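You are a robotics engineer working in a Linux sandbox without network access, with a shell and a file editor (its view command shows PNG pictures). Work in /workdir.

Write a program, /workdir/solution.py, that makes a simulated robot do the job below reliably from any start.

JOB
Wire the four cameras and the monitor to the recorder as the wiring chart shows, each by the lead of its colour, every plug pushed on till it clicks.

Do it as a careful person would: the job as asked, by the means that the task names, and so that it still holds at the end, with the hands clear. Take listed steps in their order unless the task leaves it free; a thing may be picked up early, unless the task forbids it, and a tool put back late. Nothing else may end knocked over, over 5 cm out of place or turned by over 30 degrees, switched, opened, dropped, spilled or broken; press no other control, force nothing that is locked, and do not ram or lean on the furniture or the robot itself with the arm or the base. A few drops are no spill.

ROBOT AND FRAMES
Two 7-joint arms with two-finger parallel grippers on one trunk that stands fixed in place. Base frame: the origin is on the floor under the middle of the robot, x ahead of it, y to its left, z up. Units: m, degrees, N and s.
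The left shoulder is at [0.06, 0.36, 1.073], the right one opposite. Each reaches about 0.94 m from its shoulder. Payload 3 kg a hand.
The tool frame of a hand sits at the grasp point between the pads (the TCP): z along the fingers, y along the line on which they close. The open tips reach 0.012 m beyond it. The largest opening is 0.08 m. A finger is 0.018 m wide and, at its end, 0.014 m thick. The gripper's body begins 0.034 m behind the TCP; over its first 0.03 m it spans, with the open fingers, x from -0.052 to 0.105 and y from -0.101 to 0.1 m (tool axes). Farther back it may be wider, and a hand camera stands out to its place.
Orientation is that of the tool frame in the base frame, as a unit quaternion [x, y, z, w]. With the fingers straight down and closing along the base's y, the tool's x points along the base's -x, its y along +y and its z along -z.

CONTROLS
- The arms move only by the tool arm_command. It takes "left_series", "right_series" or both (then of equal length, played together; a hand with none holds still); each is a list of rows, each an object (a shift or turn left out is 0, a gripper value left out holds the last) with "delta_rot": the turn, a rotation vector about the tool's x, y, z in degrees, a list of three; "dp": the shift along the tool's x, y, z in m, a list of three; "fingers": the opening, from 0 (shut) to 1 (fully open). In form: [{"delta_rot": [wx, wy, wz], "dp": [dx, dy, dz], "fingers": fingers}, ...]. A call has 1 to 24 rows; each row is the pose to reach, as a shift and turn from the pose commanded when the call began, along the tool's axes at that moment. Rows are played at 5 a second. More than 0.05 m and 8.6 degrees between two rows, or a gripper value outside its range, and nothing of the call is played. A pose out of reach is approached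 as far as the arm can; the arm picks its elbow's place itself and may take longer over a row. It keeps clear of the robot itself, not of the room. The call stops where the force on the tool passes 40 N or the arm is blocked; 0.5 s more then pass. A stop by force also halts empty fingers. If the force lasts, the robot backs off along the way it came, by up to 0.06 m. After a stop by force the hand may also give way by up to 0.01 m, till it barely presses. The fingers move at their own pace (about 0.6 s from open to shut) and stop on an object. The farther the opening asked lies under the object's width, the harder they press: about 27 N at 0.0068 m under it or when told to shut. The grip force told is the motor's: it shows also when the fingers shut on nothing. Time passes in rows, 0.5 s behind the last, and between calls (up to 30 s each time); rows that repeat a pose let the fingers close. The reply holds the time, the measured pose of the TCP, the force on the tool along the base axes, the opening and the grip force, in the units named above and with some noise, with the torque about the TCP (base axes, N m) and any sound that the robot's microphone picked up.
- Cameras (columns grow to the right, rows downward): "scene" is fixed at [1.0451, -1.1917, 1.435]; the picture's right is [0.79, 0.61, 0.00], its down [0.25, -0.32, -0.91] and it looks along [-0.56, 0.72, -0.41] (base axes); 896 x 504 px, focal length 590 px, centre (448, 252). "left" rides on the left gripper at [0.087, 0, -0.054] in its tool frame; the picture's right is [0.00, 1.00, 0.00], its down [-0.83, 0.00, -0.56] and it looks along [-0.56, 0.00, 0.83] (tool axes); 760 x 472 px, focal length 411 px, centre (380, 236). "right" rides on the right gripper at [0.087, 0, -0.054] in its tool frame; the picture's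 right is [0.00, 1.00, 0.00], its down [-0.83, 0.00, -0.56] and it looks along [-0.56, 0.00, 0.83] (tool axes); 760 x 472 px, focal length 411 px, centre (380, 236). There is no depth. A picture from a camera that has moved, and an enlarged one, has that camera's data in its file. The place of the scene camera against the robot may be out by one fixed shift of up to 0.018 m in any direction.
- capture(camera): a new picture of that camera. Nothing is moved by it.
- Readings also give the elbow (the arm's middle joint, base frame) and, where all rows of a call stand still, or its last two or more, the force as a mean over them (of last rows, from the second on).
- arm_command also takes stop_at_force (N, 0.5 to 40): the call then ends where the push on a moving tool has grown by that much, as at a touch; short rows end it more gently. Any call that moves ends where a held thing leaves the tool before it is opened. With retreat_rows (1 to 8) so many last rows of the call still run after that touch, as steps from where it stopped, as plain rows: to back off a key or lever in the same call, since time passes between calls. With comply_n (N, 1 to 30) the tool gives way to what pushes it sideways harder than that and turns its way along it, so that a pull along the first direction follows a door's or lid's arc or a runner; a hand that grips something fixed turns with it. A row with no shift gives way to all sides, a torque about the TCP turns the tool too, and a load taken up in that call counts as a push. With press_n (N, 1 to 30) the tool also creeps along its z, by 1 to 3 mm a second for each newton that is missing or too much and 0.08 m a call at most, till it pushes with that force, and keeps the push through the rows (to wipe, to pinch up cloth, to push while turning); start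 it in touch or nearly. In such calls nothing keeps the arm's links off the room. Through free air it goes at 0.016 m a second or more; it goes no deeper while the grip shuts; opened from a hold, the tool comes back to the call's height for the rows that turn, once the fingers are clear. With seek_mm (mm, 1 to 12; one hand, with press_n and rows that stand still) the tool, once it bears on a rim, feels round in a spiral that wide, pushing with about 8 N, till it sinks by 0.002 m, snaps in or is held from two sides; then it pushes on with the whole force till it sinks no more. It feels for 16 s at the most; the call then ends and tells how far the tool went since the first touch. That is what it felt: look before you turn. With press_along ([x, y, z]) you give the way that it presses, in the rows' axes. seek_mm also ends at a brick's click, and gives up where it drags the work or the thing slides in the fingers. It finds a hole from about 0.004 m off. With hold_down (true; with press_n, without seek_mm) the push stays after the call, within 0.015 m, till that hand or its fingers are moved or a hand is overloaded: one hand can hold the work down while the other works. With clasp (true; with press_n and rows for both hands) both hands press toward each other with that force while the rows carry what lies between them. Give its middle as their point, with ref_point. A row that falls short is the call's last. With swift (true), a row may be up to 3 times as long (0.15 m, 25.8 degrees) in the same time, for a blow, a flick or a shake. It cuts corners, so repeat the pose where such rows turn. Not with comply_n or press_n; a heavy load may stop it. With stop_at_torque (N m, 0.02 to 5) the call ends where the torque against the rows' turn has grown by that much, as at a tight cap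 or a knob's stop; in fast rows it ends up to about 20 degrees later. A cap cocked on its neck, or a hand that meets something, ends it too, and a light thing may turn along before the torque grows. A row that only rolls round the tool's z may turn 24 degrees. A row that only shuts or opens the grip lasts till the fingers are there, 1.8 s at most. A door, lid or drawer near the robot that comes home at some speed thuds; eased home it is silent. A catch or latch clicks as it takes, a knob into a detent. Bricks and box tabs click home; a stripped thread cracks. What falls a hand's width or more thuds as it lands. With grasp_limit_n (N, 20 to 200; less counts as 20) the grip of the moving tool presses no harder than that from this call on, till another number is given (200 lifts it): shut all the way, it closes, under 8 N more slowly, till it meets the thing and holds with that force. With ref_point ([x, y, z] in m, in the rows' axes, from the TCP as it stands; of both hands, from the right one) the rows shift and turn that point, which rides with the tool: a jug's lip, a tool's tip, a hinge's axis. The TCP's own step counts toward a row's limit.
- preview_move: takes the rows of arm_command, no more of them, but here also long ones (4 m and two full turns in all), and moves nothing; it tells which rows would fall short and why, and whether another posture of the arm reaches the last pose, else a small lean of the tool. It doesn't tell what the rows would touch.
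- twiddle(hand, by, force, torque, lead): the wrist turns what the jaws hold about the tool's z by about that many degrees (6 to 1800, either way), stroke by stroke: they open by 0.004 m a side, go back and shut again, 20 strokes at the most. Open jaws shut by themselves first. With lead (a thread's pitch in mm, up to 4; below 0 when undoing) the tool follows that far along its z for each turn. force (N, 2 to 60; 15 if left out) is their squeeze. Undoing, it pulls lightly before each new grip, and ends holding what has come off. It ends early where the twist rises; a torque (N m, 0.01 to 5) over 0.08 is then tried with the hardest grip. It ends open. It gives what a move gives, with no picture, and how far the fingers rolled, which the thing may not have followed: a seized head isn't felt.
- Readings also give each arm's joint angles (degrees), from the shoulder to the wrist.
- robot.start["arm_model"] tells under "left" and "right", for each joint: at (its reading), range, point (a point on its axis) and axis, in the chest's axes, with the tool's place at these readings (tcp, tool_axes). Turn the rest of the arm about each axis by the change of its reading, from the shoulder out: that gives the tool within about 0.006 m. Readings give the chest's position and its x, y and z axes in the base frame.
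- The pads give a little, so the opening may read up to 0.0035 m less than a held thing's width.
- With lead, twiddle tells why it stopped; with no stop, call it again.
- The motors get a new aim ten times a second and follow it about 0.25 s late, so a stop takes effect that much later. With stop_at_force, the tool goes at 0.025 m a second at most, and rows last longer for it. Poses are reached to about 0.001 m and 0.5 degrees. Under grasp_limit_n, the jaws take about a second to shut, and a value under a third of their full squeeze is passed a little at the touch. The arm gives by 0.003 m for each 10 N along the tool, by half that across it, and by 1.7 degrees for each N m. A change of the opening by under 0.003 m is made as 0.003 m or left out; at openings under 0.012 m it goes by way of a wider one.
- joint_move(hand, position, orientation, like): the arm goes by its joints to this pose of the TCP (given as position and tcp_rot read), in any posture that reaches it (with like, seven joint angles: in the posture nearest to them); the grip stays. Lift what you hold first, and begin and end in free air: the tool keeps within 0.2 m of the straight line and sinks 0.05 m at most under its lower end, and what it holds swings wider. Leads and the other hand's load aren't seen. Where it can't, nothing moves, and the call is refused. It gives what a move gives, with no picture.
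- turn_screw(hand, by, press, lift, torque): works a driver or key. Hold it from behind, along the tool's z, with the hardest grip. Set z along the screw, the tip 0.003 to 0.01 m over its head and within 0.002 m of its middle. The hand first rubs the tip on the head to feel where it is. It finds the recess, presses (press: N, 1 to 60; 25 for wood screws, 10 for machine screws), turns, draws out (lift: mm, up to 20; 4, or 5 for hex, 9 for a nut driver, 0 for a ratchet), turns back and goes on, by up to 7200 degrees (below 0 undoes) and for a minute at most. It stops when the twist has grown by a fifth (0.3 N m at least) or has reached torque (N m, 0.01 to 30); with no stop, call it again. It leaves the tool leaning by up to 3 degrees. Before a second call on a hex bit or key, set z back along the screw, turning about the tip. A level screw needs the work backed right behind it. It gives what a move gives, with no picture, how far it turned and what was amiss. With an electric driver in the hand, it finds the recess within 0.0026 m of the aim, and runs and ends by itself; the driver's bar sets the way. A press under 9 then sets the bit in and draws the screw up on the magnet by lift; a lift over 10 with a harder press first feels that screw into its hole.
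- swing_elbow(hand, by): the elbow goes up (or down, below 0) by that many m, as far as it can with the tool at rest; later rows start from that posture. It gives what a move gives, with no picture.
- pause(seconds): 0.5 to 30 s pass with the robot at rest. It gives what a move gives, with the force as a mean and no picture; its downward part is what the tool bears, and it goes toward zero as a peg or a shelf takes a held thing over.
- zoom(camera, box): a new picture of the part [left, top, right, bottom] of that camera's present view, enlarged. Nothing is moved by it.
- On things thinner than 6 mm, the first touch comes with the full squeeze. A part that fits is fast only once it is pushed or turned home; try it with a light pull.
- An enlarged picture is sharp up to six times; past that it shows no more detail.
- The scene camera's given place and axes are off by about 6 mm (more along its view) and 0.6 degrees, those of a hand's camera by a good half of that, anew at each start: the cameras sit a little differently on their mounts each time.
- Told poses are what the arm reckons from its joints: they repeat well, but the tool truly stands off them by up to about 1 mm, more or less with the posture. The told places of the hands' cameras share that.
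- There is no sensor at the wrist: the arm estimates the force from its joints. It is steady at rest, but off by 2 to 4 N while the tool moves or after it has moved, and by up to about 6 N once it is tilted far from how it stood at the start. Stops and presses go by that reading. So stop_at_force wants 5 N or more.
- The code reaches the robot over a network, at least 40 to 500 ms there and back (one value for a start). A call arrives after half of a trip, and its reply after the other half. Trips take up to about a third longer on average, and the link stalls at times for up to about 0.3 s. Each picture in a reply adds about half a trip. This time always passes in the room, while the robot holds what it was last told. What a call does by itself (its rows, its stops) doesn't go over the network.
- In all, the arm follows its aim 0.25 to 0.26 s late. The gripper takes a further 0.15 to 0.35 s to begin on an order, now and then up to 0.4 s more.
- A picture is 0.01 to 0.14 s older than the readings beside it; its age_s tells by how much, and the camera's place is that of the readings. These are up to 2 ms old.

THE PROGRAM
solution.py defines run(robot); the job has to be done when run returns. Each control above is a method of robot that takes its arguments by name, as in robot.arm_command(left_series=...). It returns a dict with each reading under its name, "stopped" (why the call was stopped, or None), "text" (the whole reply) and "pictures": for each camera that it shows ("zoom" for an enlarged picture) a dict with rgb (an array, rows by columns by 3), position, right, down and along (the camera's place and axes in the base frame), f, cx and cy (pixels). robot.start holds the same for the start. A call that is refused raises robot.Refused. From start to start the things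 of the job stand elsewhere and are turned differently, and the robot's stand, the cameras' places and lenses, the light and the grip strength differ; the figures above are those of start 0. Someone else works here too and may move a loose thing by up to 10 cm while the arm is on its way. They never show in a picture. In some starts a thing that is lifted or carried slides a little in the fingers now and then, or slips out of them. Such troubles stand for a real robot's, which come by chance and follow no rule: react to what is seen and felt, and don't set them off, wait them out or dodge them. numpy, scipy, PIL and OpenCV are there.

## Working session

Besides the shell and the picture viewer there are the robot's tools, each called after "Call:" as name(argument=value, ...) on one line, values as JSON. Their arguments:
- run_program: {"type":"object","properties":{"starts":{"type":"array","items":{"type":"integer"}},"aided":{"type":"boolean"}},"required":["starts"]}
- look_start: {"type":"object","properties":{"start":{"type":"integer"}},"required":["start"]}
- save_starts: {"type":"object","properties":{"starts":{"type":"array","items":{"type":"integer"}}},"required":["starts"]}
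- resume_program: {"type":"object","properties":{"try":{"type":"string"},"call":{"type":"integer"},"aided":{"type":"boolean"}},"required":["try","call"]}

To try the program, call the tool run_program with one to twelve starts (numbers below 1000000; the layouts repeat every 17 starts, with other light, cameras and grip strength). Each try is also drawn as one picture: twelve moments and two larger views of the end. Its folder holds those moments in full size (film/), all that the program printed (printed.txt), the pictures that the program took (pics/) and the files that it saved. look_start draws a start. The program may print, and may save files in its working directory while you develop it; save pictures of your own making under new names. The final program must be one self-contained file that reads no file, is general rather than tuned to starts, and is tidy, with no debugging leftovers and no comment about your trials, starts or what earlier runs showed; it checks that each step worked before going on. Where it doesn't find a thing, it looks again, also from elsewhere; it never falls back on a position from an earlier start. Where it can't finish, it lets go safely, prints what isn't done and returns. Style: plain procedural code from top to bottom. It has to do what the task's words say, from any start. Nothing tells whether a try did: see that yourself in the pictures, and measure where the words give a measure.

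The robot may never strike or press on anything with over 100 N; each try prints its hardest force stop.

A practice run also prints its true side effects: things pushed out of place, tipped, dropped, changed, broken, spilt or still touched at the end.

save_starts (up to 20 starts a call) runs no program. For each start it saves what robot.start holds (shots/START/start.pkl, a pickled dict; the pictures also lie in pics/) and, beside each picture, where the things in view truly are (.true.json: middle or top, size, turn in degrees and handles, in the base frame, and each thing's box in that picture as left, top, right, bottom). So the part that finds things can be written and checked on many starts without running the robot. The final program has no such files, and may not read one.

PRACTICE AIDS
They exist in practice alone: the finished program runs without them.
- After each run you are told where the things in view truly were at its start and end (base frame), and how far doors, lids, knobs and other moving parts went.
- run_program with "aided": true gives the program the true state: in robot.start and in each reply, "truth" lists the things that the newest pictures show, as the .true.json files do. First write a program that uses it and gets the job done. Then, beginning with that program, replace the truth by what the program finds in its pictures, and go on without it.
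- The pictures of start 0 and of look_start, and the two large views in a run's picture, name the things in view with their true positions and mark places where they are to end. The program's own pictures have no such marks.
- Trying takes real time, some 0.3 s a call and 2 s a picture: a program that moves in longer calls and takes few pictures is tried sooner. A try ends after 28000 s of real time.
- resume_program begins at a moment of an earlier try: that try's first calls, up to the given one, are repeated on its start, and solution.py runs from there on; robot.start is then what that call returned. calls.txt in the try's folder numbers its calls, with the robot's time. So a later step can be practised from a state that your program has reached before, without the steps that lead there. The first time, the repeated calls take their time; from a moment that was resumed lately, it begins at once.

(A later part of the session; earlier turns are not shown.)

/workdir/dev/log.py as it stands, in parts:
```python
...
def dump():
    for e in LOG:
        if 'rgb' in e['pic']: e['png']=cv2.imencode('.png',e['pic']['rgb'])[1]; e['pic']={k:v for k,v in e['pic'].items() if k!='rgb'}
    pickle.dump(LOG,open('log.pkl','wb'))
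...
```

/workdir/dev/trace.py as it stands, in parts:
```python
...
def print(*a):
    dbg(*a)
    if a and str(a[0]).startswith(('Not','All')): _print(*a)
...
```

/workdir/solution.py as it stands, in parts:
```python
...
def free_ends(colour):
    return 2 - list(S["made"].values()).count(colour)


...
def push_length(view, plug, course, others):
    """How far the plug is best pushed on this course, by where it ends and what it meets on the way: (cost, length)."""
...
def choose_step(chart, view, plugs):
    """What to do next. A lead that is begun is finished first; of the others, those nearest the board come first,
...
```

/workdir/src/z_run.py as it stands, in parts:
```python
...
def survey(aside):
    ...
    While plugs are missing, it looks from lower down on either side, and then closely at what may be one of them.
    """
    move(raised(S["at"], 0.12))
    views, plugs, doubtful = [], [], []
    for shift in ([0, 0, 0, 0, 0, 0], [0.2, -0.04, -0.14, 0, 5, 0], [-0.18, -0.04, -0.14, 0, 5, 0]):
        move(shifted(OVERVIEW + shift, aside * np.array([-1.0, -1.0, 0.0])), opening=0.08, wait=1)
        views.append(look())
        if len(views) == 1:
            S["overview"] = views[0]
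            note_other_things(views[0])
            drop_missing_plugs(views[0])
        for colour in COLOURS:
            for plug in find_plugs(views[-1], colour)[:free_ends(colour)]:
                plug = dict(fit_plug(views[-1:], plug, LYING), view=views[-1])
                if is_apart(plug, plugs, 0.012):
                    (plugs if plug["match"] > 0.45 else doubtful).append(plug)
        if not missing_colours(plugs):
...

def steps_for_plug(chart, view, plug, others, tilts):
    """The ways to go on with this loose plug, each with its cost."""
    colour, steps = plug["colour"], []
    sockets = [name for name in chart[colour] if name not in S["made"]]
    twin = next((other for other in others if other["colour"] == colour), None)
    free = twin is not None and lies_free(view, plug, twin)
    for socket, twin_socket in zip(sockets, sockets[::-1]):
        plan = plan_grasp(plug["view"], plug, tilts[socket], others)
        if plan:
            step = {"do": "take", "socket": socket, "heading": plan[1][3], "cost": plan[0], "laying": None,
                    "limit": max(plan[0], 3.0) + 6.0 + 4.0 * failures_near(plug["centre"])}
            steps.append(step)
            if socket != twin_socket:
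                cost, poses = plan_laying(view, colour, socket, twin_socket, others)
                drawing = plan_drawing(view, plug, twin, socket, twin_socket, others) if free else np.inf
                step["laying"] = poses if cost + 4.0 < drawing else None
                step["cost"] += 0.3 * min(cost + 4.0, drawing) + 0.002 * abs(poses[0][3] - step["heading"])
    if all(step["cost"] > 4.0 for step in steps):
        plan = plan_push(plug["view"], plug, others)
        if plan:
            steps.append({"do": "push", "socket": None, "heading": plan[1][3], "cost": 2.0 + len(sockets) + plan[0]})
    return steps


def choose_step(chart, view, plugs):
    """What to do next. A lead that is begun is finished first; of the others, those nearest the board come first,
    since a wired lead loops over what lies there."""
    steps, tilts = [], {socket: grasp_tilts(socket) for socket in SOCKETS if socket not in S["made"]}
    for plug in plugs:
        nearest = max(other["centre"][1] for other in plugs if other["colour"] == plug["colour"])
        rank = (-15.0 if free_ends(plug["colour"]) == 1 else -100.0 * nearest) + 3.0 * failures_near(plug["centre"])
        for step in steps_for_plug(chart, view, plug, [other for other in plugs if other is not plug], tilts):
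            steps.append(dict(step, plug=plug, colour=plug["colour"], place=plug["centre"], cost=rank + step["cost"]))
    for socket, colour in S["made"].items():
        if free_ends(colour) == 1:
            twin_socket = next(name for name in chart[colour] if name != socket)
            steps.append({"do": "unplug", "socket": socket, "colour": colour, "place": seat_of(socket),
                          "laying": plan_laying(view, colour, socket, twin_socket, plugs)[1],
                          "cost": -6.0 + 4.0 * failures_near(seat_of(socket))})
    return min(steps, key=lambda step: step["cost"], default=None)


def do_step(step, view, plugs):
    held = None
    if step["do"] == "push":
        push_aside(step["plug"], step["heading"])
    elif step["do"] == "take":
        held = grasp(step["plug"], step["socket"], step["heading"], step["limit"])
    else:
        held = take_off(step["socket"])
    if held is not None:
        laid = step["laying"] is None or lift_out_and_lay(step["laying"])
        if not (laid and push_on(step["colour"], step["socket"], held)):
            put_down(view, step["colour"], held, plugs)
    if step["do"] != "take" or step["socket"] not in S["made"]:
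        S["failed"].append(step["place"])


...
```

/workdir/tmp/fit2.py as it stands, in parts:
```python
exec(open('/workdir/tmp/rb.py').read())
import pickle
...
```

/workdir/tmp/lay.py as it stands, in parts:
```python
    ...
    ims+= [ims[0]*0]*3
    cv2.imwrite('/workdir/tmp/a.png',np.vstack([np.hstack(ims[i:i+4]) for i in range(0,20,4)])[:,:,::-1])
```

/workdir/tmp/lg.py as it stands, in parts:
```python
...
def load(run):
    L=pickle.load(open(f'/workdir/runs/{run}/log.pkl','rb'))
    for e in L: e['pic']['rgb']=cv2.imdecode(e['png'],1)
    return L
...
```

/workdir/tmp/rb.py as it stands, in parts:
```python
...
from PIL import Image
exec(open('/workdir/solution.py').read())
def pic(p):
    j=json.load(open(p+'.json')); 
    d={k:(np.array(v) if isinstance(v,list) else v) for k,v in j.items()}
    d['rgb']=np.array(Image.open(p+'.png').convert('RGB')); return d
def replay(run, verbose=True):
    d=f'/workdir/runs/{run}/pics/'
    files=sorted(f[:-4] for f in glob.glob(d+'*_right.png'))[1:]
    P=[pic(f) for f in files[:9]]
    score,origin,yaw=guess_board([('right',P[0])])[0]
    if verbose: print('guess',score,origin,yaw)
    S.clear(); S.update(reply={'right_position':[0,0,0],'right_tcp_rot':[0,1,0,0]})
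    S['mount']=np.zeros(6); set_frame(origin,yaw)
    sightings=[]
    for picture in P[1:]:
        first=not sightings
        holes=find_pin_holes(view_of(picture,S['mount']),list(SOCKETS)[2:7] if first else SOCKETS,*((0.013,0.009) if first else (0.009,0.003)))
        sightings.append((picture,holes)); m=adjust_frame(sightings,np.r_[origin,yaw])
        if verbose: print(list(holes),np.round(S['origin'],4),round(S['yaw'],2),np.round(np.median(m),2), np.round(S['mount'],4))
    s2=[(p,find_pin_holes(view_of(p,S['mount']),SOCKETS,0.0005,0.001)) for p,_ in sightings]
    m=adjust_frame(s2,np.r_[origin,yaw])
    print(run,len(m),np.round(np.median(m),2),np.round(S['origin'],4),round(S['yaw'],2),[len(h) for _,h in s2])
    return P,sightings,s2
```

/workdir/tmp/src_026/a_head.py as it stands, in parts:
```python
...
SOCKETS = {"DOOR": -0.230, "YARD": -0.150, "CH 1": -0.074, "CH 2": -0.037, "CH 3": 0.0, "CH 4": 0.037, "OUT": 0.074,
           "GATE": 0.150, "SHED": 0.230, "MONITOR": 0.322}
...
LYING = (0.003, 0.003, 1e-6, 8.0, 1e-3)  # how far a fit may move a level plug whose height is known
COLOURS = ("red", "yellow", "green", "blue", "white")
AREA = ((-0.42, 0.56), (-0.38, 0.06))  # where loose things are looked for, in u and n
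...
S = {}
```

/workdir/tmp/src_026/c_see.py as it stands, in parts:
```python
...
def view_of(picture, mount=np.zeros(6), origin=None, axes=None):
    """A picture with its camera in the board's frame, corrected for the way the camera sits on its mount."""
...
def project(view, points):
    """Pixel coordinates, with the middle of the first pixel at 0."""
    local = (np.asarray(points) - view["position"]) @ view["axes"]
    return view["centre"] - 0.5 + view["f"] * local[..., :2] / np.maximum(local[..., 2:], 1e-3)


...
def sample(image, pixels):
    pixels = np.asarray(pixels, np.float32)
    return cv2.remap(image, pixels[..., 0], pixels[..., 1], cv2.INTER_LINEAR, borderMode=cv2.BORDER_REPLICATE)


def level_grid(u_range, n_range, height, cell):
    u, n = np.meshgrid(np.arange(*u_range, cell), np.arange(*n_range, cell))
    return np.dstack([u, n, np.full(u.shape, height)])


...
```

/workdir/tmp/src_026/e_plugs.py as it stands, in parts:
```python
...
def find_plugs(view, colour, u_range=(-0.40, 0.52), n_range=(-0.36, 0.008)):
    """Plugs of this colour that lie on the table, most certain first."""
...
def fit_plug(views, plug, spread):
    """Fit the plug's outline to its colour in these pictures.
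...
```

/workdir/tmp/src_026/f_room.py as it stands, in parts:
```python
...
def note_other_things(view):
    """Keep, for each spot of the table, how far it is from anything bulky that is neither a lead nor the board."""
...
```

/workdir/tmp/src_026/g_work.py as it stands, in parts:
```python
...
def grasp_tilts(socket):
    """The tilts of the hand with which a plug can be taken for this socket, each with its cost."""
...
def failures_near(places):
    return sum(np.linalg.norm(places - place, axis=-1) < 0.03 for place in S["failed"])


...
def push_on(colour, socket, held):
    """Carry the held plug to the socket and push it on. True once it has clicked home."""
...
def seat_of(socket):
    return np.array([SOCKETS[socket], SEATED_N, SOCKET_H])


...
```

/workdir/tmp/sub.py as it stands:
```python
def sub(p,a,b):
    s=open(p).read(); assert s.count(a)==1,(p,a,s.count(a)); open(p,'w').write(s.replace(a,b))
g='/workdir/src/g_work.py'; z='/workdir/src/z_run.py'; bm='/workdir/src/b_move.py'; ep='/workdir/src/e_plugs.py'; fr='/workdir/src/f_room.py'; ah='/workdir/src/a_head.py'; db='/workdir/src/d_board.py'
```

View /workdir/runs/029_start2017/film.png

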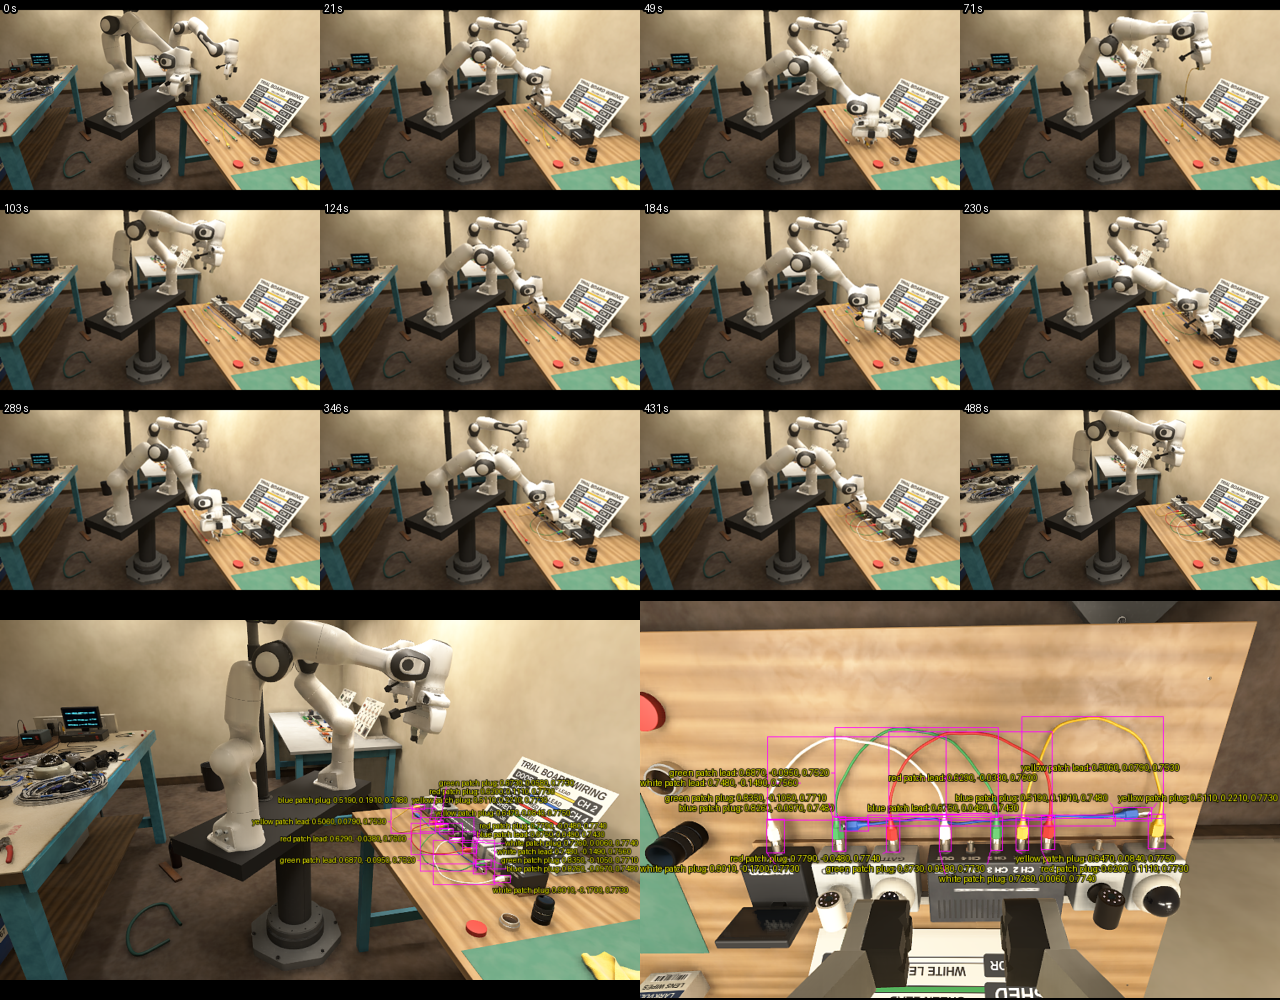

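```bash
cd /workdir && cat > tmp/r1.py <<'E'
exec(open('/workdir/tmp/rb.py').read().replace("S.clear(); S.update(","S.clear(); S.update(at=np.zeros(6),yaw=0.0,made={},failed=[],pops=0,"))
import pickle
replay('029_start2017',False)
pickle.dump(dict(S),open('/workdir/tmp/S2017.pkl','wb'))
chart={'red':('GATE','CH 1'),'yellow':('DOOR','CH 2'),'green':('SHED','CH 3'),'blue':('YARD','CH 4'),'white':('MONITOR','OUT')}
for k in ('030','066'):
    v=view_of(pic(f'/workdir/runs/029_start2017/pics/{k}_right'),S['mount'])
    S['overview']=v; note_other_things(v)
    plugs=[dict(fit_plug([v],p,LYING),view=v) for c in COLOURS for p in find_plugs(v,c)[:2]]
    tilts={s:grasp_tilts(s) for s in SOCKETS}
    for p in plugs:
        st=steps_for_plug(chart,v,p,[o for o in plugs if o is not p],tilts)
        print(k,p['colour'],np.round(p['centre'],3),round(p['heading']),round(p['score'],2),round(p['match'],2),[(s['do'],s['socket'],round(s['cost'],1)) for s in st])
    if k=='030':
        o=S['others']; im=np.dstack([(o<=0)*255,(o<0.02)*120,0*o]).astype(np.uint8)
        g=level_grid(*AREA,0.0,0.002); top=sample(v['rgb'],project(v,g))
        cv2.imwrite('/workdir/tmp/a.png',cv2.resize(np.vstack([top[::-1],im[::-1]]),None,fx=2.4,fy=2.4)[:,:,::-1])
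E
python tmp/r1.py
```

```text
029_start2017 41 0.45 [0.6839 0.0677 0.7405] -45.2 [7, 5, 4, 3, 5, 5, 7, 5]
030 red [-0.172 -0.252  0.008] 180 1.0 0.71 [('take', 'GATE', np.float64(2.0)), ('take', 'CH 1', np.float64(0.1))]
030 red [ 0.248 -0.256  0.008] -1 0.98 0.73 [('take', 'GATE', np.float64(0.1)), ('take', 'CH 1', np.float64(2.6))]
030 yellow [ 0.314 -0.153  0.008] 346 0.98 0.86 [('take', 'DOOR', np.float64(1.7)), ('take', 'CH 2', np.float64(21.8))]
030 yellow [-0.081 -0.038  0.008] 180 0.95 0.8 [('push', None, np.float64(7.9))]
030 green [-0.163 -0.077  0.008] 177 0.97 0.7 [('take', 'SHED', np.float64(4.0)), ('take', 'CH 3', np.float64(7.2)), ('push', None, np.float64(5.0))]
030 green [ 0.257 -0.077  0.008] 2 0.97 0.67 [('take', 'SHED', np.float64(3.9)), ('take', 'CH 3', np.float64(7.4))]
030 blue [ 0.215 -0.015  0.008] 4 1.0 0.83 [('push', None, np.float64(21.1))]
030 blue [-0.204 -0.03   0.008] 179 0.99 0.78 [('push', None, np.float64(13.3))]
030 white [ 0.239 -0.184  0.008] -1 1.0 0.83 [('take', 'MONITOR', np.float64(0.6)), ('take', 'OUT', np.float64(13.4))]
030 white [-0.184 -0.178  0.008] 178 1.0 0.81 [('take', 'MONITOR', np.float64(2.1)), ('take', 'OUT', np.float64(13.0))]
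066 red [ 0.248 -0.256  0.008] 0 1.0 0.74 [('take', 'GATE', np.float64(0.1)), ('take', 'CH 1', np.float64(1.9))]
066 red [-0.171 -0.251  0.008] 179 1.0 0.72 [('take', 'GATE', np.float64(2.8)), ('take', 'CH 1', np.float64(0.1))]
066 yellow [ 0.115 -0.099  0.008] 19 0.93 0.75 [('take', 'DOOR', np.float64(3.2)), ('take', 'CH 2', np.float64(23.3))]
066 yellow [-0.246 -0.002  0.008] 94 0.86 0.81 []
066 green [-0.162 -0.077  0.008] 178 0.98 0.68 [('take', 'SHED', np.float64(7.5)), ('take', 'CH 3', np.float64(8.1)), ('push', None, np.float64(8.6))]
066 green [ 0.257 -0.077  0.008] 2 0.96 0.66 [('take', 'SHED', np.float64(3.2)), ('take', 'CH 3', np.float64(5.5))]
066 blue [-0.204 -0.03   0.008] 179 0.99 0.82 [('push', None, np.float64(14.6))]
066 blue [ 0.215 -0.016  0.008] 4 0.99 0.82 [('push', None, np.float64(10.6))]
066 white [ 0.238 -0.184  0.008] 0 1.0 0.81 [('take', 'MONITOR', np.float64(1.1)), ('take', 'OUT', np.float64(13.1))]
066 white [-0.185 -0.178  0.008] 178 1.0 0.78 [('take', 'MONITOR', np.float64(2.5)), ('take', 'OUT', np.float64(12.9))]
```

View /workdir/tmp/a.png

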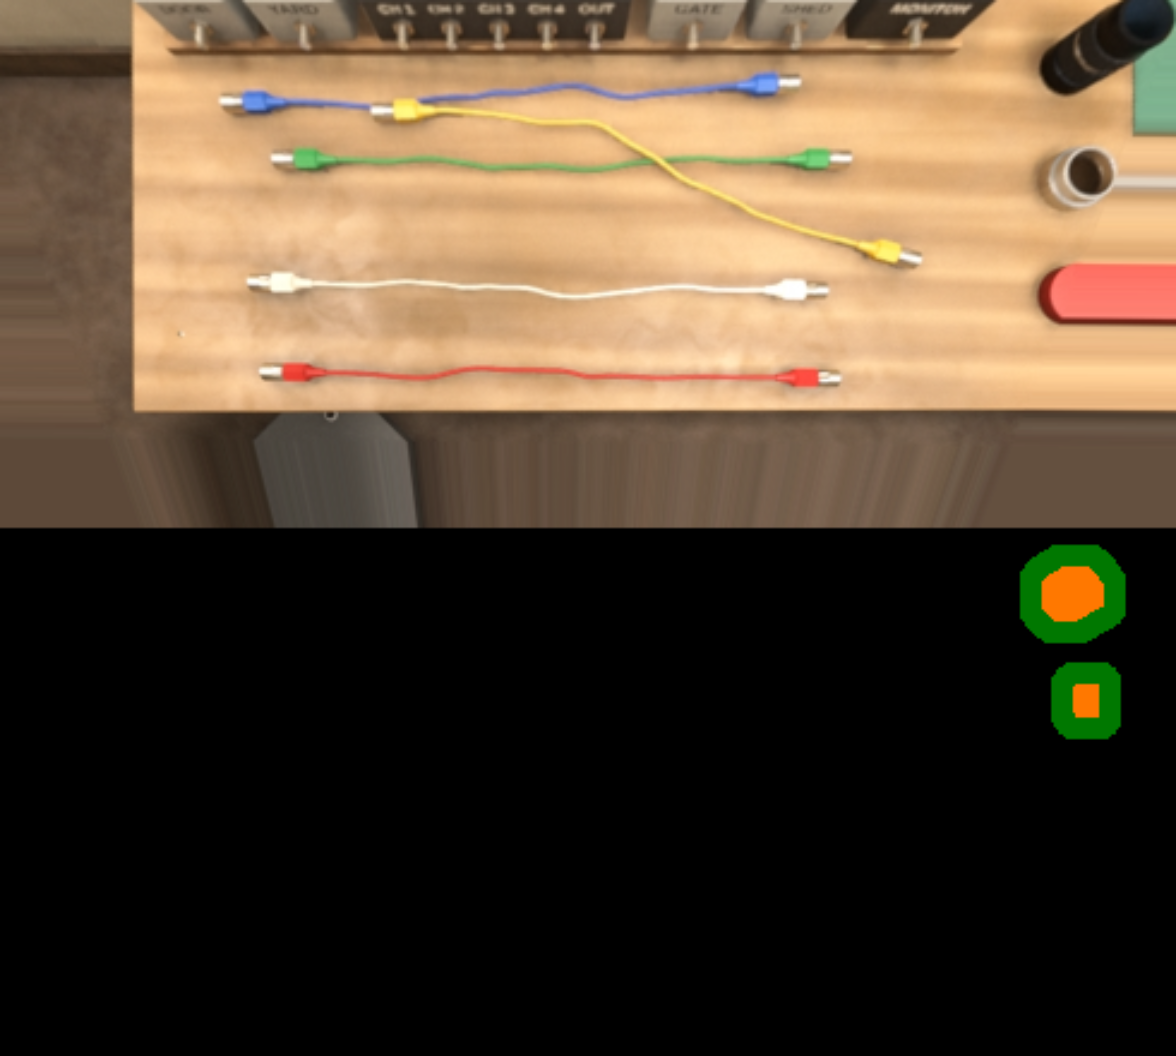

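```bash
cd /workdir && cat > tmp/r2.py <<'E'
exec(open('/workdir/tmp/rb.py').read().replace("exec(open('/workdir/solution.py').read())","exec(''.join(open(f).read() for f in sorted(glob.glob('/workdir/src/[a-z]_*.py'))))"))
import pickle
S.update(pickle.load(open('/workdir/tmp/S2017.pkl','rb')))
chart={'red':('GATE','CH 1'),'yellow':('DOOR','CH 2'),'green':('SHED','CH 3'),'blue':('YARD','CH 4'),'white':('MONITOR','OUT')}
order=[('DOOR','yellow'),('CH 2','yellow'),('SHED','green'),('CH 3','green'),('MONITOR','white'),('OUT','white'),('GATE','red'),('CH 1','red')]
ims=[]
for k,m in (('030',0),('097',2),('149',4),('193',6),('236',8)):
    S['made']=dict(order[:m])
    v=view_of(pic(f'/workdir/runs/029_start2017/pics/{k}_right'),S['mount'])
    S['overview']=v; note_other_things(v)
    plugs=[dict(fit_plug([v],p,LYING),view=v) for c in COLOURS for p in find_plugs(v,c)[:free_ends(c)]]
    tilts={s:grasp_tilts(s) for s in SOCKETS if s not in S['made']}
    for p in plugs:
        oth=[o for o in plugs if o is not p]
        st=steps_for_plug(chart,v,p,oth,tilts)
        if p['colour'] in('blue','green'): print(k,p['colour'],np.round(p['centre'],3),round(p['heading']),round(p['match'],2),[(s['do'],s['socket'],round(float(s['cost']),1)) for s in st])
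        if p['colour']=='blue': print('      ',[tuple(np.round(push_length(v,p,p['heading']+s,oth),3).tolist()) for s in (90,-90,70,-70,110,-110)])
    st=choose_step(chart,v,plugs); print('  =>',st and (st['do'],st['colour'],st['socket'],round(st['cost'],1)))
    g=level_grid((-0.3,0.4),(-0.28,0.03),0.0,0.001); ims.append(sample(v['rgb'],project(v,g))[::-1])
cv2.imwrite('/workdir/tmp/a.png',np.vstack([np.hstack(ims[1:3]),np.hstack(ims[3:5])])[:,:,::-1])
E
python tmp/r2.py
```

```text
030 green [-0.163 -0.077  0.008] 177 0.7 [('take', 'SHED', 4.0), ('take', 'CH 3', 7.2), ('push', None, 5.0)]
030 green [ 0.257 -0.077  0.008] 2 0.67 [('take', 'SHED', 3.9), ('take', 'CH 3', 7.4)]
030 blue [ 0.215 -0.015  0.008] 4 0.83 [('push', None, 21.1)]
       [(19.153, 0.015), (11.004, 0.105), (20.0, 0.015), (9.85, 0.115), (18.218, 0.015), (9.187, 0.12)]
030 blue [-0.204 -0.03   0.008] 179 0.78 [('push', None, 13.3)]
       [(8.396, 0.085), (17.462, 0.015), (7.929, 0.07), (18.313, 0.015), (9.695, 0.1), (16.659, 0.015)]
  => ('take', 'yellow', 'DOOR', np.float64(5.5))
097 green [-0.163 -0.077  0.008] 178 0.69 [('take', 'SHED', 4.1), ('take', 'CH 3', 5.2), ('push', None, 6.1)]
097 green [ 0.257 -0.077  0.008] 3 0.65 [('take', 'SHED', 3.9), ('take', 'CH 3', 5.5)]
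097 blue [-0.204 -0.03   0.008] 179 0.81 []
       [(12.104, 0.085), (16.856, 0.015), (10.27, 0.11), (17.427, 0.015), (7.607, 0.095), (15.864, 0.015)]
097 blue [ 0.215 -0.016  0.008] 4 0.82 [('push', None, 10.5)]
       [(19.362, 0.015), (3.303, 0.105), (20.132, 0.015), (5.463, 0.12), (18.314, 0.015), (2.94, 0.105)]
  => ('take', 'green', 'SHED', np.float64(11.6))
149 blue [-0.203 -0.029  0.008] 184 0.79 []
       [(3.933, 0.07), (16.761, 0.015), (5.472, 0.115), (17.528, 0.015), (1.53, 0.09), (16.067, 0.015)]
149 blue [ 0.216 -0.015  0.008] 5 0.85 []
       [(22.601, 0.015), (3.815, 0.12), (27.611, 0.015), (6.502, 0.1), (18.463, 0.015), (3.966, 0.095)]
  => ('take', 'white', 'MONITOR', np.float64(18.6))
193 blue [-0.204 -0.029  0.008] 184 0.79 []
       [(3.775, 0.07), (16.966, 0.015), (5.466, 0.115), (17.565, 0.015), (1.465, 0.09), (16.138, 0.015)]
193 blue [ 0.215 -0.015  0.008] 5 0.85 []
       [(22.238, 0.015), (7.474, 0.1), (27.011, 0.015), (7.373, 0.085), (18.282, 0.015), (4.386, 0.095)]
  => ('take', 'red', 'GATE', np.float64(25.2))
236 blue [-0.204 -0.029  0.008] 184 0.79 []
       [(5.624, 0.07), (17.34, 0.015), (5.678, 0.115), (17.904, 0.015), (3.39, 0.09), (16.882, 0.015)]
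236 blue [ 0.215 -0.015  0.008] 5 0.85 []
       [(23.84, 0.015), (8.852, 0.1), (28.37, 0.015), (8.495, 0.085), (19.842, 0.015), (7.854, 0.08)]
  => None
```

View /workdir/tmp/a.png

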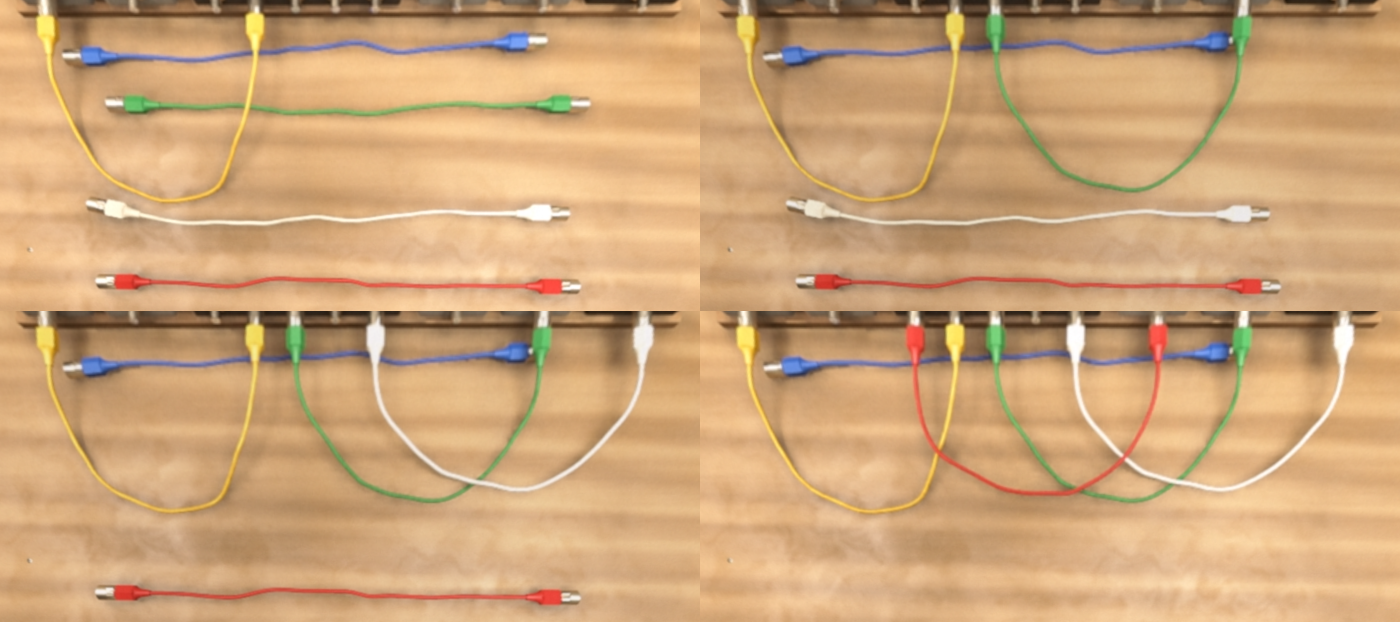

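```bash
cd /workdir && ls runs/029_start2012 runs/029_start2012/film; grep -vE "s (arm_command|capture)$" runs/029_start2012/calls.txt | head; ls runs/029_start2012/pics | grep json | sed 's/_right.json//' | tr '\n' ' '; cat runs/029_start2012/pics/030_right.json 2>/dev/null | head -c 400; cat dev/trace.py | head -70
```

```text
runs/029_start2012:
calls.txt
film
film.png
pics
printed.txt
solution.py

runs/029_start2012/film:
00_0s.png
01_26s.png
02_51s.png
03_84s.png
04_113s.png
05_155s.png
06_214s.png
07_272s.png
08_340s.png
09_425s.png
10_531s.png
11_656s.png
000_left.json 000 000_scene.json 004 008 010 013 015 017 020 022 025 027 031 034 045 048 050 057 060 070 073 075 082 085 094 097 099 106 118 127 130 148 157 160 162 168 171 180 182 184 191 201 210 213 215 221 223 232 234 236 243 252 260 263 265 270 272 279 286 289 291 296 298 307 309 311 317 319 328 330 332 334 
import builtins, traceback
_out=open('dbg.txt','w')
def dbg(*a):
    builtins.print(*a,file=_out,flush=True)
def f3(x): return '['+' '.join('%.4f'%v if abs(v)<1 and i<3 else '%.1f'%v for i,v in enumerate(np.ravel(x)))+']'
def fp(p): return f"{p['colour']}{f3(p['centre'])} hd{p['heading']:.0f} p{p['pitch']:.0f} s{p.get('score',0):.2f} m{p.get('match',0):.2f}"
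_print=print
def print(*a):
    dbg(*a)
    if a and str(a[0]).startswith(('Not','All')): _print(*a)
_move=move
def move(*st,**kw):
    ok=_move(*st,**kw); r=S['reply']
    ex=[l for l in r['text'].split('\n') if not l.startswith(('left_','right_','chest','time','left joints','right joints'))]
    if not ok or ex or 'stop_at_force' in kw or kw.get('opening')==0:
        dbg(f"    mv t={r['time']} ok={ok} goal{f3(st[-1])} meas{f3(measured_pose(S['at'][3]))} F={r['right_contact_force']} w={r['right_gripper_width']}",' | '.join(ex)[:260], '' if ok else r['right_joint angles'])
    import inspect
    if SCENE and inspect.stack()[1].function=='lift_out_and_lay': take_picture('scene')
    return ok
SCENE=False
def traced(name,show):
    f=globals()[name]
    def g(*a,**k):
        t=time.process_time(); r=f(*a,**k); s=show(r,*a)
        if s: dbg(f"{name} t={S['reply']['time']:.0f} cpu={time.process_time()-t:.1f} pic{len(LOG)-1}:",s)
        return r
    globals()[name]=g
def near_truth(colour):
    T=truth_plugs()
    if not T: return ''
    c,p,a,t=min(T,key=lambda x:np.linalg.norm(x[1]-S['at'][:3])); pose=measured_pose(S['at'][3])
    return f" truth inhand {f3(tool_axes(*pose[3:]).T@(p-pose[:3]))} tilt {t} (hand tilt {pose[4]:.1f})"
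def ih(r): return 'None' if r is None else f3(r)
traced('survey',lambda r,*a:'\n      '+'; '.join(f"{p['colour'][0]}({p['centre'][0]:.3f},{p['centre'][1]:.3f},{p['heading']:.0f}|{p['match']:.1f})" for p in r[1]))
def fs(q): return f"{q['do']} {q['colour']}({q['place'][0]:.3f},{q['place'][1]:.3f})>{q['socket']}{' LAY' if q.get('laying') else ''}:{q['cost']:.1f}"
traced('choose_step',lambda r,*a: 'None' if r is None else f"=========== {fs(r)} hd{r['plug']['heading'] if 'plug' in r else 0:.0f} {np.round(r['laying'][0][:2],2) if r.get('laying') else ''}\n      alt "+' '.join(fs(q) for q in sorted(S['steps'],key=lambda q:q['cost'])[1:5]))
traced('take_off',lambda r,*a: ih(r))
traced('look_closely',lambda r,*a: 'None' if r is None else fp(r[1]))
traced('grasp',lambda r,*a: ih(r))
traced('push_aside',lambda r,*a: str(r))
traced('fit_held_plug',lambda r,*a: ih(r[0])+f" m{r[1]:.2f}"+near_truth(None))
traced('caught_a_cable',lambda r,*a: 'CAUGHT' if r else '')
traced('seated_plug',lambda r,*a: a[1]+' '+fp(r))
traced('read_chart',lambda r,*a: str(r))
traced('lift_out_and_lay',lambda r,*a: str(r))
traced('push_on',lambda r,*a: str(r))
traced('put_down',lambda r,*a: 'done')
import inspect
_pg=plan_grasp
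def plan_grasp(v,p,t,o):
    r=_pg(v,p,t,o)
    if inspect.stack()[1].function=='grasp': dbg('    plan',r and f"{r[0]:.1f} {f3(r[1])} turn {wrap(r[1][3]-p['heading']):.0f} open {r[2]:.3f}")
    return r
_pp=plan_push
def plan_push(v,p,o):
    r=_pp(v,p,o)
    if inspect.stack()[1].function=='push_aside': dbg('    push plan',r and f"{r[0]:.1f} {f3(r[1])} -> {f3(r[2])}")
    return r
def min(*a,**k):
    if 'default' in k: S['steps']=a[0]
    return builtins.min(*a,**k)
_fit=fit_plug
def fit_plug(v,p,s):
    r=_fit(v,p,s); S['lastfit']=r
    if len(v)>1: dbg('    fit2',fp(r))
    LOG[-1].setdefault('fits',[]).append(({k:x for k,x in p.items() if k!='view'},{k:x for k,x in r.items() if k!='view'},s))
    return r
_run=run
def run(robot):
```

```bash
cd /workdir && python - <<'E'
L=[l.split() for l in open('runs/029_start2012/calls.txt')]
t0=0;row=[];first=1
for n,t,_,name in L:
    t=float(t)
    if name=='capture':
        if int(n)>22: print(f"{first}-{n} t{t:.0f}:",' '.join(row),end='  |  ')
        row=[];first=int(n)+1
    else: row.append(f"{t-t0:.1f}")
    t0=t
E
```

```text
23-25 t39: 1.3 2.0  |  26-27 t46: 7.1  |  28-36 t61: 2.1 1.6 1.2 1.6 1.6 1.6 1.3 3.2  |  37-38 t68: 7.2  |  39-40 t71: 2.5  |  41-46 t78: 1.8 1.2 1.6 1.2 1.4  |  47-48 t84: 5.3  |  49-56 t102: 2.4 1.2 6.7 1.4 1.5 0.9 3.1  |  57-58 t108: 6.1  |  59-60 t110: 2.3  |  61-66 t118: 1.6 1.2 1.6 1.6 1.4  |  67-68 t122: 3.5  |  69-76 t139: 2.2 1.2 7.0 1.4 1.4 1.0 2.8  |  77-78 t146: 6.8  |  79-80 t149: 2.4  |  81-86 t157: 1.6 1.3 1.6 1.4 1.4  |  87-95 t189: 3.4 5.2 4.6 4.4 4.4 5.2 1.2 4.0  |  96-103 t206: 2.6 1.2 5.1 1.9 1.4 1.1 3.0  |  104-105 t214: 7.7  |  106-120 t256: 2.0 1.6 1.2 2.6 1.4 2.2 1.6 3.3 5.2 4.6 4.9 5.2 1.3 4.1  |  121-128 t280: 2.7 1.2 12.8 1.8 1.4 1.0 2.9  |  129-130 t288: 8.3  |  131-132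 t292: 3.4  |  133-138 t300: 1.9 1.1 1.8 1.4 1.4  |  139-140 t305: 4.6  |  141-148 t322: 2.6 1.2 6.6 1.4 1.3 1.0 2.8  |  149-150 t330: 7.2  |  151-152 t333: 2.7  |  153-158 t340: 1.8 1.2 1.6 1.4 1.4  |  159-167 t373: 3.5 5.2 4.6 4.5 4.4 5.2 1.4 4.0  |  168-175 t392: 2.6 1.2 7.0 1.7 1.4 1.0 3.2  |  176-177 t399: 6.6  |  178-179 t402: 2.8  |  180-185 t410: 1.8 1.2 1.8 1.4 1.4  |  186-187 t414: 4.3  |  188-195 t432: 2.6 1.2 7.4 1.4 1.4 1.0 2.8  |  196-197 t439: 6.6  |  198-199 t443: 3.1  |  200-205 t450: 1.7 1.2 1.6 1.4 1.4  |  206-213 t479: 3.5 5.2 4.6 3.8 5.2 1.8 4.2  |  214-221 t496: 2.6 1.2 5.4 1.4 1.4 1.7 3.2  |  222-223 t504: 7.5  |  224-225 t507: 3.0  |  226-230 t514: 1.8 1.8 1.6 1.4  |  231-232 t519: 4.7  |  233-238 t534: 2.6 1.2 7.6 1.6 1.4  |  239-245 t553: 2.5 9.5 1.6 1.4 0.9 2.8  |  246-247 t560: 6.5  |  248-249 t563: 2.5  |  250-254 t569: 1.7 1.6 1.4 1.4  |  255-256 t574: 4.9  |  257-264 t594: 2.4 1.3 8.5 1.8 1.4 0.9 3.0  |  265-266 t601: 6.6  |  267-268 t604: 2.6  |  269-274 t611: 1.7 1.2 1.6 1.4 1.4  |  275-276 t617: 5.1  |  277-284 t640: 2.6 1.2 13.2 1.4 1.4 1.0 2.7  |  285-286 t646: 5.4  |  287-288 t649: 2.8  |  289-290 t653: 3.2  |  
```

```bash
cd /workdir && cat > solution.py <<'E'
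def run(robot):
    print([l for l in robot.start["text"].split("\n") if not l.startswith(("left_", "chest"))])
E
```

```text
(no output)
```

Call:
resume_program(try="029_start2012", call=120)

```text
start 2012: the program ran to its end; ended at 256 s after 0 calls; force stops 0; side effects: trial lead green a is still touched; picture: runs/030_start2012/film.png
truly, at the start (base frame, m): yellow patch lead middle [0.589, 0.002, 0.743]; yellow patch plug middle [0.441, 0.151, 0.748], turned 31.0 degrees; yellow patch plug middle [0.738, -0.146, 0.748], turned 32.0 degrees; blue patch lead middle [0.585, 0.159, 0.743]; blue patch plug middle [0.432, 0.304, 0.748], turned 32.0 degrees; blue patch plug middle [0.737, 0.015, 0.748], turned 33.0 degrees; red patch lead middle [0.599, -0.096, 0.743]; red patch plug middle [0.456, 0.057, 0.748], turned 31.0 degrees; red patch plug middle [0.742, -0.249, 0.748], turned 11.0 degrees; green patch lead middle [0.509, 0.109, 0.743]; green patch plug middle [0.363, 0.26, 0.748], turned 37.0 degrees; green patch plug middle [0.656, -0.041, 0.748], turned 37.0 degrees; white patch lead middle [0.509, -0.004, 0.744]; white patch plug middle [0.346, 0.128, 0.748], turned 29.0 degrees; white patch plug middle [0.676, -0.131, 0.748], turned 23.0 degrees; wiring chart middle [0.933, 0.275, 0.873], turned -41.0 degrees
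truly, at the end (base frame, m): yellow patch lead middle [0.589, 0.001, 0.743]; yellow patch plug middle [0.441, 0.149, 0.748], turned 35.0 degrees; yellow patch plug middle [0.738, -0.147, 0.748], turned 23.0 degrees; blue patch lead middle [0.53, 0.128, 0.754]; blue patch plug middle [0.664, 0.138, 0.774], turned 61.0 degrees; red patch lead middle [0.599, -0.096, 0.743]; red patch plug middle [0.456, 0.057, 0.748], turned 20.0 degrees; red patch plug middle [0.742, -0.25, 0.748], turned 16.0 degrees; green patch lead middle [0.621, 0.004, 0.75]; green patch plug middle [0.775, -0.024, 0.775], turned -25.0 degrees; green patch plug middle [0.48, 0.149, 0.751], turned -113.0 degrees; white patch lead middle [0.506, -0.005, 0.744]; white patch plug middle [0.343, 0.127, 0.748], turned 28.0 degrees; white patch plug middle [0.675, -0.13, 0.748], turned 18.0 degrees; silver filter middle [0.914, -0.224, 0.751], turned 135.0 degrees; zoom lens middle [0.981, -0.157, 0.773], turned -45.0 degrees
['taken']
```

Call:
resume_program(try="029_start2012", call=236)

```text
start 2012: the program ran to its end; ended at 542 s after 0 calls; force stops 2, the hardest at 43 N; side effects: none; picture: runs/031_start2012/film.png
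truly, at the start (base frame, m): yellow patch lead middle [0.589, 0.002, 0.743]; yellow patch plug middle [0.441, 0.151, 0.748], turned 31.0 degrees; yellow patch plug middle [0.738, -0.146, 0.748], turned 32.0 degrees; blue patch lead middle [0.585, 0.159, 0.743]; blue patch plug middle [0.432, 0.304, 0.748], turned 32.0 degrees; blue patch plug middle [0.737, 0.015, 0.748], turned 33.0 degrees; red patch lead middle [0.599, -0.096, 0.743]; red patch plug middle [0.456, 0.057, 0.748], turned 31.0 degrees; red patch plug middle [0.742, -0.249, 0.748], turned 11.0 degrees; green patch lead middle [0.509, 0.109, 0.743]; green patch plug middle [0.363, 0.26, 0.748], turned 37.0 degrees; green patch plug middle [0.656, -0.041, 0.748], turned 37.0 degrees; white patch lead middle [0.509, -0.004, 0.744]; white patch plug middle [0.346, 0.128, 0.748], turned 29.0 degrees; white patch plug middle [0.676, -0.131, 0.748], turned 23.0 degrees; wiring chart middle [0.933, 0.275, 0.873], turned -41.0 degrees
truly, at the end (base frame, m): yellow patch lead middle [0.473, 0.183, 0.756]; yellow patch plug middle [0.612, 0.19, 0.775], turned 136.0 degrees; yellow patch plug middle [0.475, 0.327, 0.774], turned 131.0 degrees; blue patch lead middle [0.525, 0.131, 0.754]; blue patch plug middle [0.532, 0.27, 0.774], turned -43.0 degrees; blue patch plug middle [0.664, 0.138, 0.774], turned 72.0 degrees; red patch lead middle [0.601, -0.096, 0.743]; red patch plug middle [0.457, 0.056, 0.748], turned 22.0 degrees; red patch plug middle [0.743, -0.251, 0.748], turned 40.0 degrees; green patch lead middle [0.655, 0.014, 0.756]; green patch plug middle [0.8, 0.0, 0.776], turned -53.0 degrees; green patch plug middle [0.638, 0.164, 0.774], turned -46.0 degrees; white patch lead middle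 [0.689, -0.041, 0.749]; white patch plug middle [0.533, 0.09, 0.749], turned 37.0 degrees; white patch plug middle [0.866, -0.064, 0.774], turned -42.0 degrees; wiring chart middle [0.933, 0.275, 0.873], turned -41.0 degrees
['time: 541.9', 'right_position: [0.6904, 0.1112, 0.7953]', 'right_tcp_rot: [-0.381, 0.921, 0.058, 0.058]', 'right_contact_force: [0.9, -0.2, -2.2]', 'right_torque: [0.25, 0.2, 0.08]', 'right_gripper_width: 0.0', 'right_grip_force: 0.0', 'right_joint angles: [27.9, 61.5, 12.2, 66.7, -7.8, 44.7, -6.7]', 'right_elbow: [0.3309, -0.1968, 1.153]', "right joints allow a turn about the tool's z of: [140.0, -220.0]", 'stops so far: 2, the hardest at 43 N']
```

Call:
resume_program(try="029_start2012", call=155)

```text
start 2012: the program ran to its end; ended at 337 s after 0 calls; force stops 1, the hardest at 43 N; side effects: none; picture: runs/032_start2012/film.png
truly, at the start (base frame, m): yellow patch lead middle [0.589, 0.002, 0.743]; yellow patch plug middle [0.441, 0.151, 0.748], turned 31.0 degrees; yellow patch plug middle [0.738, -0.146, 0.748], turned 32.0 degrees; blue patch lead middle [0.585, 0.159, 0.743]; blue patch plug middle [0.432, 0.304, 0.748], turned 32.0 degrees; blue patch plug middle [0.737, 0.015, 0.748], turned 33.0 degrees; red patch lead middle [0.599, -0.096, 0.743]; red patch plug middle [0.456, 0.057, 0.748], turned 31.0 degrees; red patch plug middle [0.742, -0.249, 0.748], turned 11.0 degrees; green patch lead middle [0.509, 0.109, 0.743]; green patch plug middle [0.363, 0.26, 0.748], turned 37.0 degrees; green patch plug middle [0.656, -0.041, 0.748], turned 37.0 degrees; white patch lead middle [0.509, -0.004, 0.744]; white patch plug middle [0.346, 0.128, 0.748], turned 29.0 degrees; white patch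 plug middle [0.676, -0.131, 0.748], turned 23.0 degrees; wiring chart middle [0.933, 0.275, 0.873], turned -41.0 degrees
truly, at the end (base frame, m): yellow patch lead middle [0.589, 0.001, 0.743]; yellow patch plug middle [0.441, 0.149, 0.748], turned 46.0 degrees; yellow patch plug middle [0.738, -0.147, 0.748], turned 27.0 degrees; blue patch lead middle [0.526, 0.129, 0.758]; red patch lead middle [0.599, -0.096, 0.743]; red patch plug middle [0.456, 0.057, 0.748], turned 20.0 degrees; red patch plug middle [0.742, -0.25, 0.748], turned 16.0 degrees; green patch plug middle [0.8, 0.0, 0.776], turned -53.0 degrees; white patch lead middle [0.506, -0.005, 0.744]; white patch plug middle [0.343, 0.127, 0.748], turned 28.0 degrees; white patch plug middle [0.675, -0.13, 0.748], turned 18.0 degrees; red cap middle [0.847, -0.291, 0.747], turned 135.0 degrees; silver filter middle [0.914, -0.224, 0.751], turned 135.0 degrees; zoom lens middle [0.981, -0.157, 0.773], turned -45.0 degrees
['time: 337.2', 'right_position: [0.7361, -0.1454, 0.7551]', 'right_tcp_rot: [0.379, 0.921, -0.034, 0.081]', 'right_contact_force: [-0.6, -0.1, -1.3]', 'right_torque: [-0.06, -0.04, 0.16]', 'right_gripper_width: 0.0271', 'right_grip_force: 0.0', 'right_joint angles: [15.2, 52.6, 4.1, 88.1, -20.6, 36.6, 78.5]', 'right_elbow: [0.3489, -0.2758, 1.2]', "right joints allow a turn about the tool's z of: [70.0, -310.0]", 'stops so far: 1, the hardest at 43 N']
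```

Call:
resume_program(try="029_start2012", call=123)

```text
start 2012: the program ran to its end; ended at 272 s after 0 calls; force stops 1, the hardest at 43 N; side effects: trial lead green a is still touched; picture: runs/033_start2012/film.png
truly, at the start (base frame, m): yellow patch lead middle [0.589, 0.002, 0.743]; yellow patch plug middle [0.441, 0.151, 0.748], turned 31.0 degrees; yellow patch plug middle [0.738, -0.146, 0.748], turned 32.0 degrees; blue patch lead middle [0.585, 0.159, 0.743]; blue patch plug middle [0.432, 0.304, 0.748], turned 32.0 degrees; blue patch plug middle [0.737, 0.015, 0.748], turned 33.0 degrees; red patch lead middle [0.599, -0.096, 0.743]; red patch plug middle [0.456, 0.057, 0.748], turned 31.0 degrees; red patch plug middle [0.742, -0.249, 0.748], turned 11.0 degrees; green patch lead middle [0.509, 0.109, 0.743]; green patch plug middle [0.363, 0.26, 0.748], turned 37.0 degrees; green patch plug middle [0.656, -0.041, 0.748], turned 37.0 degrees; white patch lead middle [0.509, -0.004, 0.744]; white patch plug middle [0.346, 0.128, 0.748], turned 29.0 degrees; white patch plug middle [0.676, -0.131, 0.748], turned 23.0 degrees; wiring chart middle [0.933, 0.275, 0.873], turned -41.0 degrees
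truly, at the end (base frame, m): yellow patch lead middle [0.589, 0.001, 0.743]; yellow patch plug middle [0.441, 0.149, 0.748], turned 35.0 degrees; yellow patch plug middle [0.738, -0.147, 0.748], turned 23.0 degrees; blue patch lead middle [0.53, 0.128, 0.754]; blue patch plug middle [0.532, 0.27, 0.774], turned -53.0 degrees; blue patch plug middle [0.664, 0.138, 0.774], turned 61.0 degrees; red patch lead middle [0.599, -0.096, 0.743]; red patch plug middle [0.456, 0.057, 0.748], turned 20.0 degrees; red patch plug middle [0.742, -0.25, 0.748], turned 16.0 degrees; green patch lead middle [0.634, 0.016, 0.751]; green patch plug middle [0.801, 0.001, 0.776], turned -53.0 degrees; green patch plug middle [0.481, 0.149, 0.75], turned -12.0 degrees; white patch lead middle [0.506, -0.005, 0.744]; white patch plug middle [0.343, 0.127, 0.748], turned 28.0 degrees; white patch plug middle [0.675, -0.13, 0.748], turned 18.0 degrees; zoom lens middle [0.981, -0.157, 0.773], turned -45.0 degrees
['time: 272.2', 'right_position: [0.7997, 0.0005, 0.783]', 'right_tcp_rot: [-0.404, 0.913, -0.014, 0.059]', 'right_contact_force: [4.4, 4.9, -6.3]', 'right_mean force: [-6.53, -4.13, -1.4]', 'right_torque: [-0.35, -0.16, -0.17]', 'right_gripper_width: 0.0145', 'right_grip_force: 38.3', 'right_joint angles: [17.4, 82.7, 28.8, 31.0, -33.3, 63.8, -13.9]', 'right_elbow: [0.356, -0.2259, 1.042]', "right joints allow a turn about the tool's z of: [140.0, -200.0]", 'the right tool went since the first touch: [0.0058, 0.0047, 0.0031]', 'heard: snap', 'stops so far: 1, the hardest at 43 N', 'stopped in row 3 (right hand): the force on the tool passed its limit at 43 N (the readings are from after the stop); the commanded pose is now the measured one']
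```

```bash
cd /workdir && cp -r src tmp/src_029 && cat > tmp/ed.py <<'E'
exec(open('tmp/sub.py').read())
z='src/z_run.py'
sub(z,'''def steps_for_plug(chart, view, plug, others, tilts):
    """The ways to go on with this loose plug, each with its cost."""
    colour, steps = plug["colour"], []
''','''def steps_for_plug(chart, view, plug, plugs, tilts):
    """The ways to go on with this loose plug, each with its cost."""
    colour, steps, others = plug["colour"], [], [other for other in plugs if other is not plug]
''')
sub(z,'''def choose_step(chart, view, plugs):
''','''def has_room(chart, view, lead, plugs, tilts, made):
    """Whether a plug of this lead could be taken or pushed, were there plugs on just these sockets."""
    real, S["made"] = S["made"], made
    found = any(steps_for_plug(chart, view, plug, plugs, tilts) for plug in lead)
    S["made"] = real
    return found


def keep_room_for(chart, view, lead, plugs, tilts, steps):
    """Put off the leads whose plugs would shut this one in by the board; if it is shut in, offer to take one off."""
    colours_with_steps = {step["colour"] for step in steps}
    if lead[0]["colour"] in colours_with_steps:
        for colour in colours_with_steps - {lead[0]["colour"]}:
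            rest = [plug for plug in plugs if plug["colour"] != colour]
            shuts_in = not has_room(chart, view, lead, rest, tilts, S["made"] | dict.fromkeys(chart[colour], colour))
            for step in steps:
                step["cost"] += 40.0 * (shuts_in and step["colour"] == colour)
        return
    for socket, colour in S["made"].items():
        apart = min(abs(plug["centre"][0] - SOCKETS[socket]) for plug in lead)
        without = {name: kind for name, kind in S["made"].items() if name != socket}
        if apart < 0.15 and has_room(chart, view, lead, plugs, tilts, without):
            steps.append({"do": "free", "socket": socket, "colour": colour, "place": seat_of(socket), "laying": None,
                          "cost": -20.0 + 50.0 * apart + 15.0 * failures_near(seat_of(socket))})


def choose_step(chart, view, plugs):
''')
sub(z,'''steps_for_plug(chart, view, plug, [other for other in plugs if other is not plug], tilts):''','''steps_for_plug(chart, view, plug, plugs, tilts):''')
sub(z,'''                          "cost": -6.0 + 4.0 * failures_near(seat_of(socket))})
''','''                          "cost": -6.0 + 4.0 * failures_near(seat_of(socket))})
    for colour in COLOURS:
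        lead = [plug for plug in plugs if plug["colour"] == colour]
        if free_ends(colour) == 2 and lead and all(plug["centre"][1] > -0.09 for plug in lead):
            keep_room_for(chart, view, lead, plugs, tilts, steps)
''')
sub(z,'''        if not (laid and push_on(step["colour"], step["socket"], held)):
''','''        if step["do"] == "free" or not (laid and push_on(step["colour"], step["socket"], held)):
''')
E
python tmp/ed.py && python --version && sed -i 's/st=steps_for_plug(chart,v,p,oth,tilts)/st=steps_for_plug(chart,v,p,plugs,tilts)/; s/st=choose_step(chart,v,plugs); print(/import time; t=time.time(); st=choose_step(chart,v,plugs); print(round(time.time()-t,1),/' tmp/r2.py && python tmp/r2.py | grep -E "=>"
```

```text
Python 3.13.15
7.0   => ('take', 'yellow', 'DOOR', np.float64(5.5))
6.7   => ('take', 'green', 'SHED', np.float64(11.6))
3.3   => ('free', 'green', 'SHED', np.float64(-19.3))
4.7   => ('free', 'green', 'SHED', np.float64(-19.3))
6.1   => ('free', 'yellow', 'DOOR', np.float64(-18.7))
```

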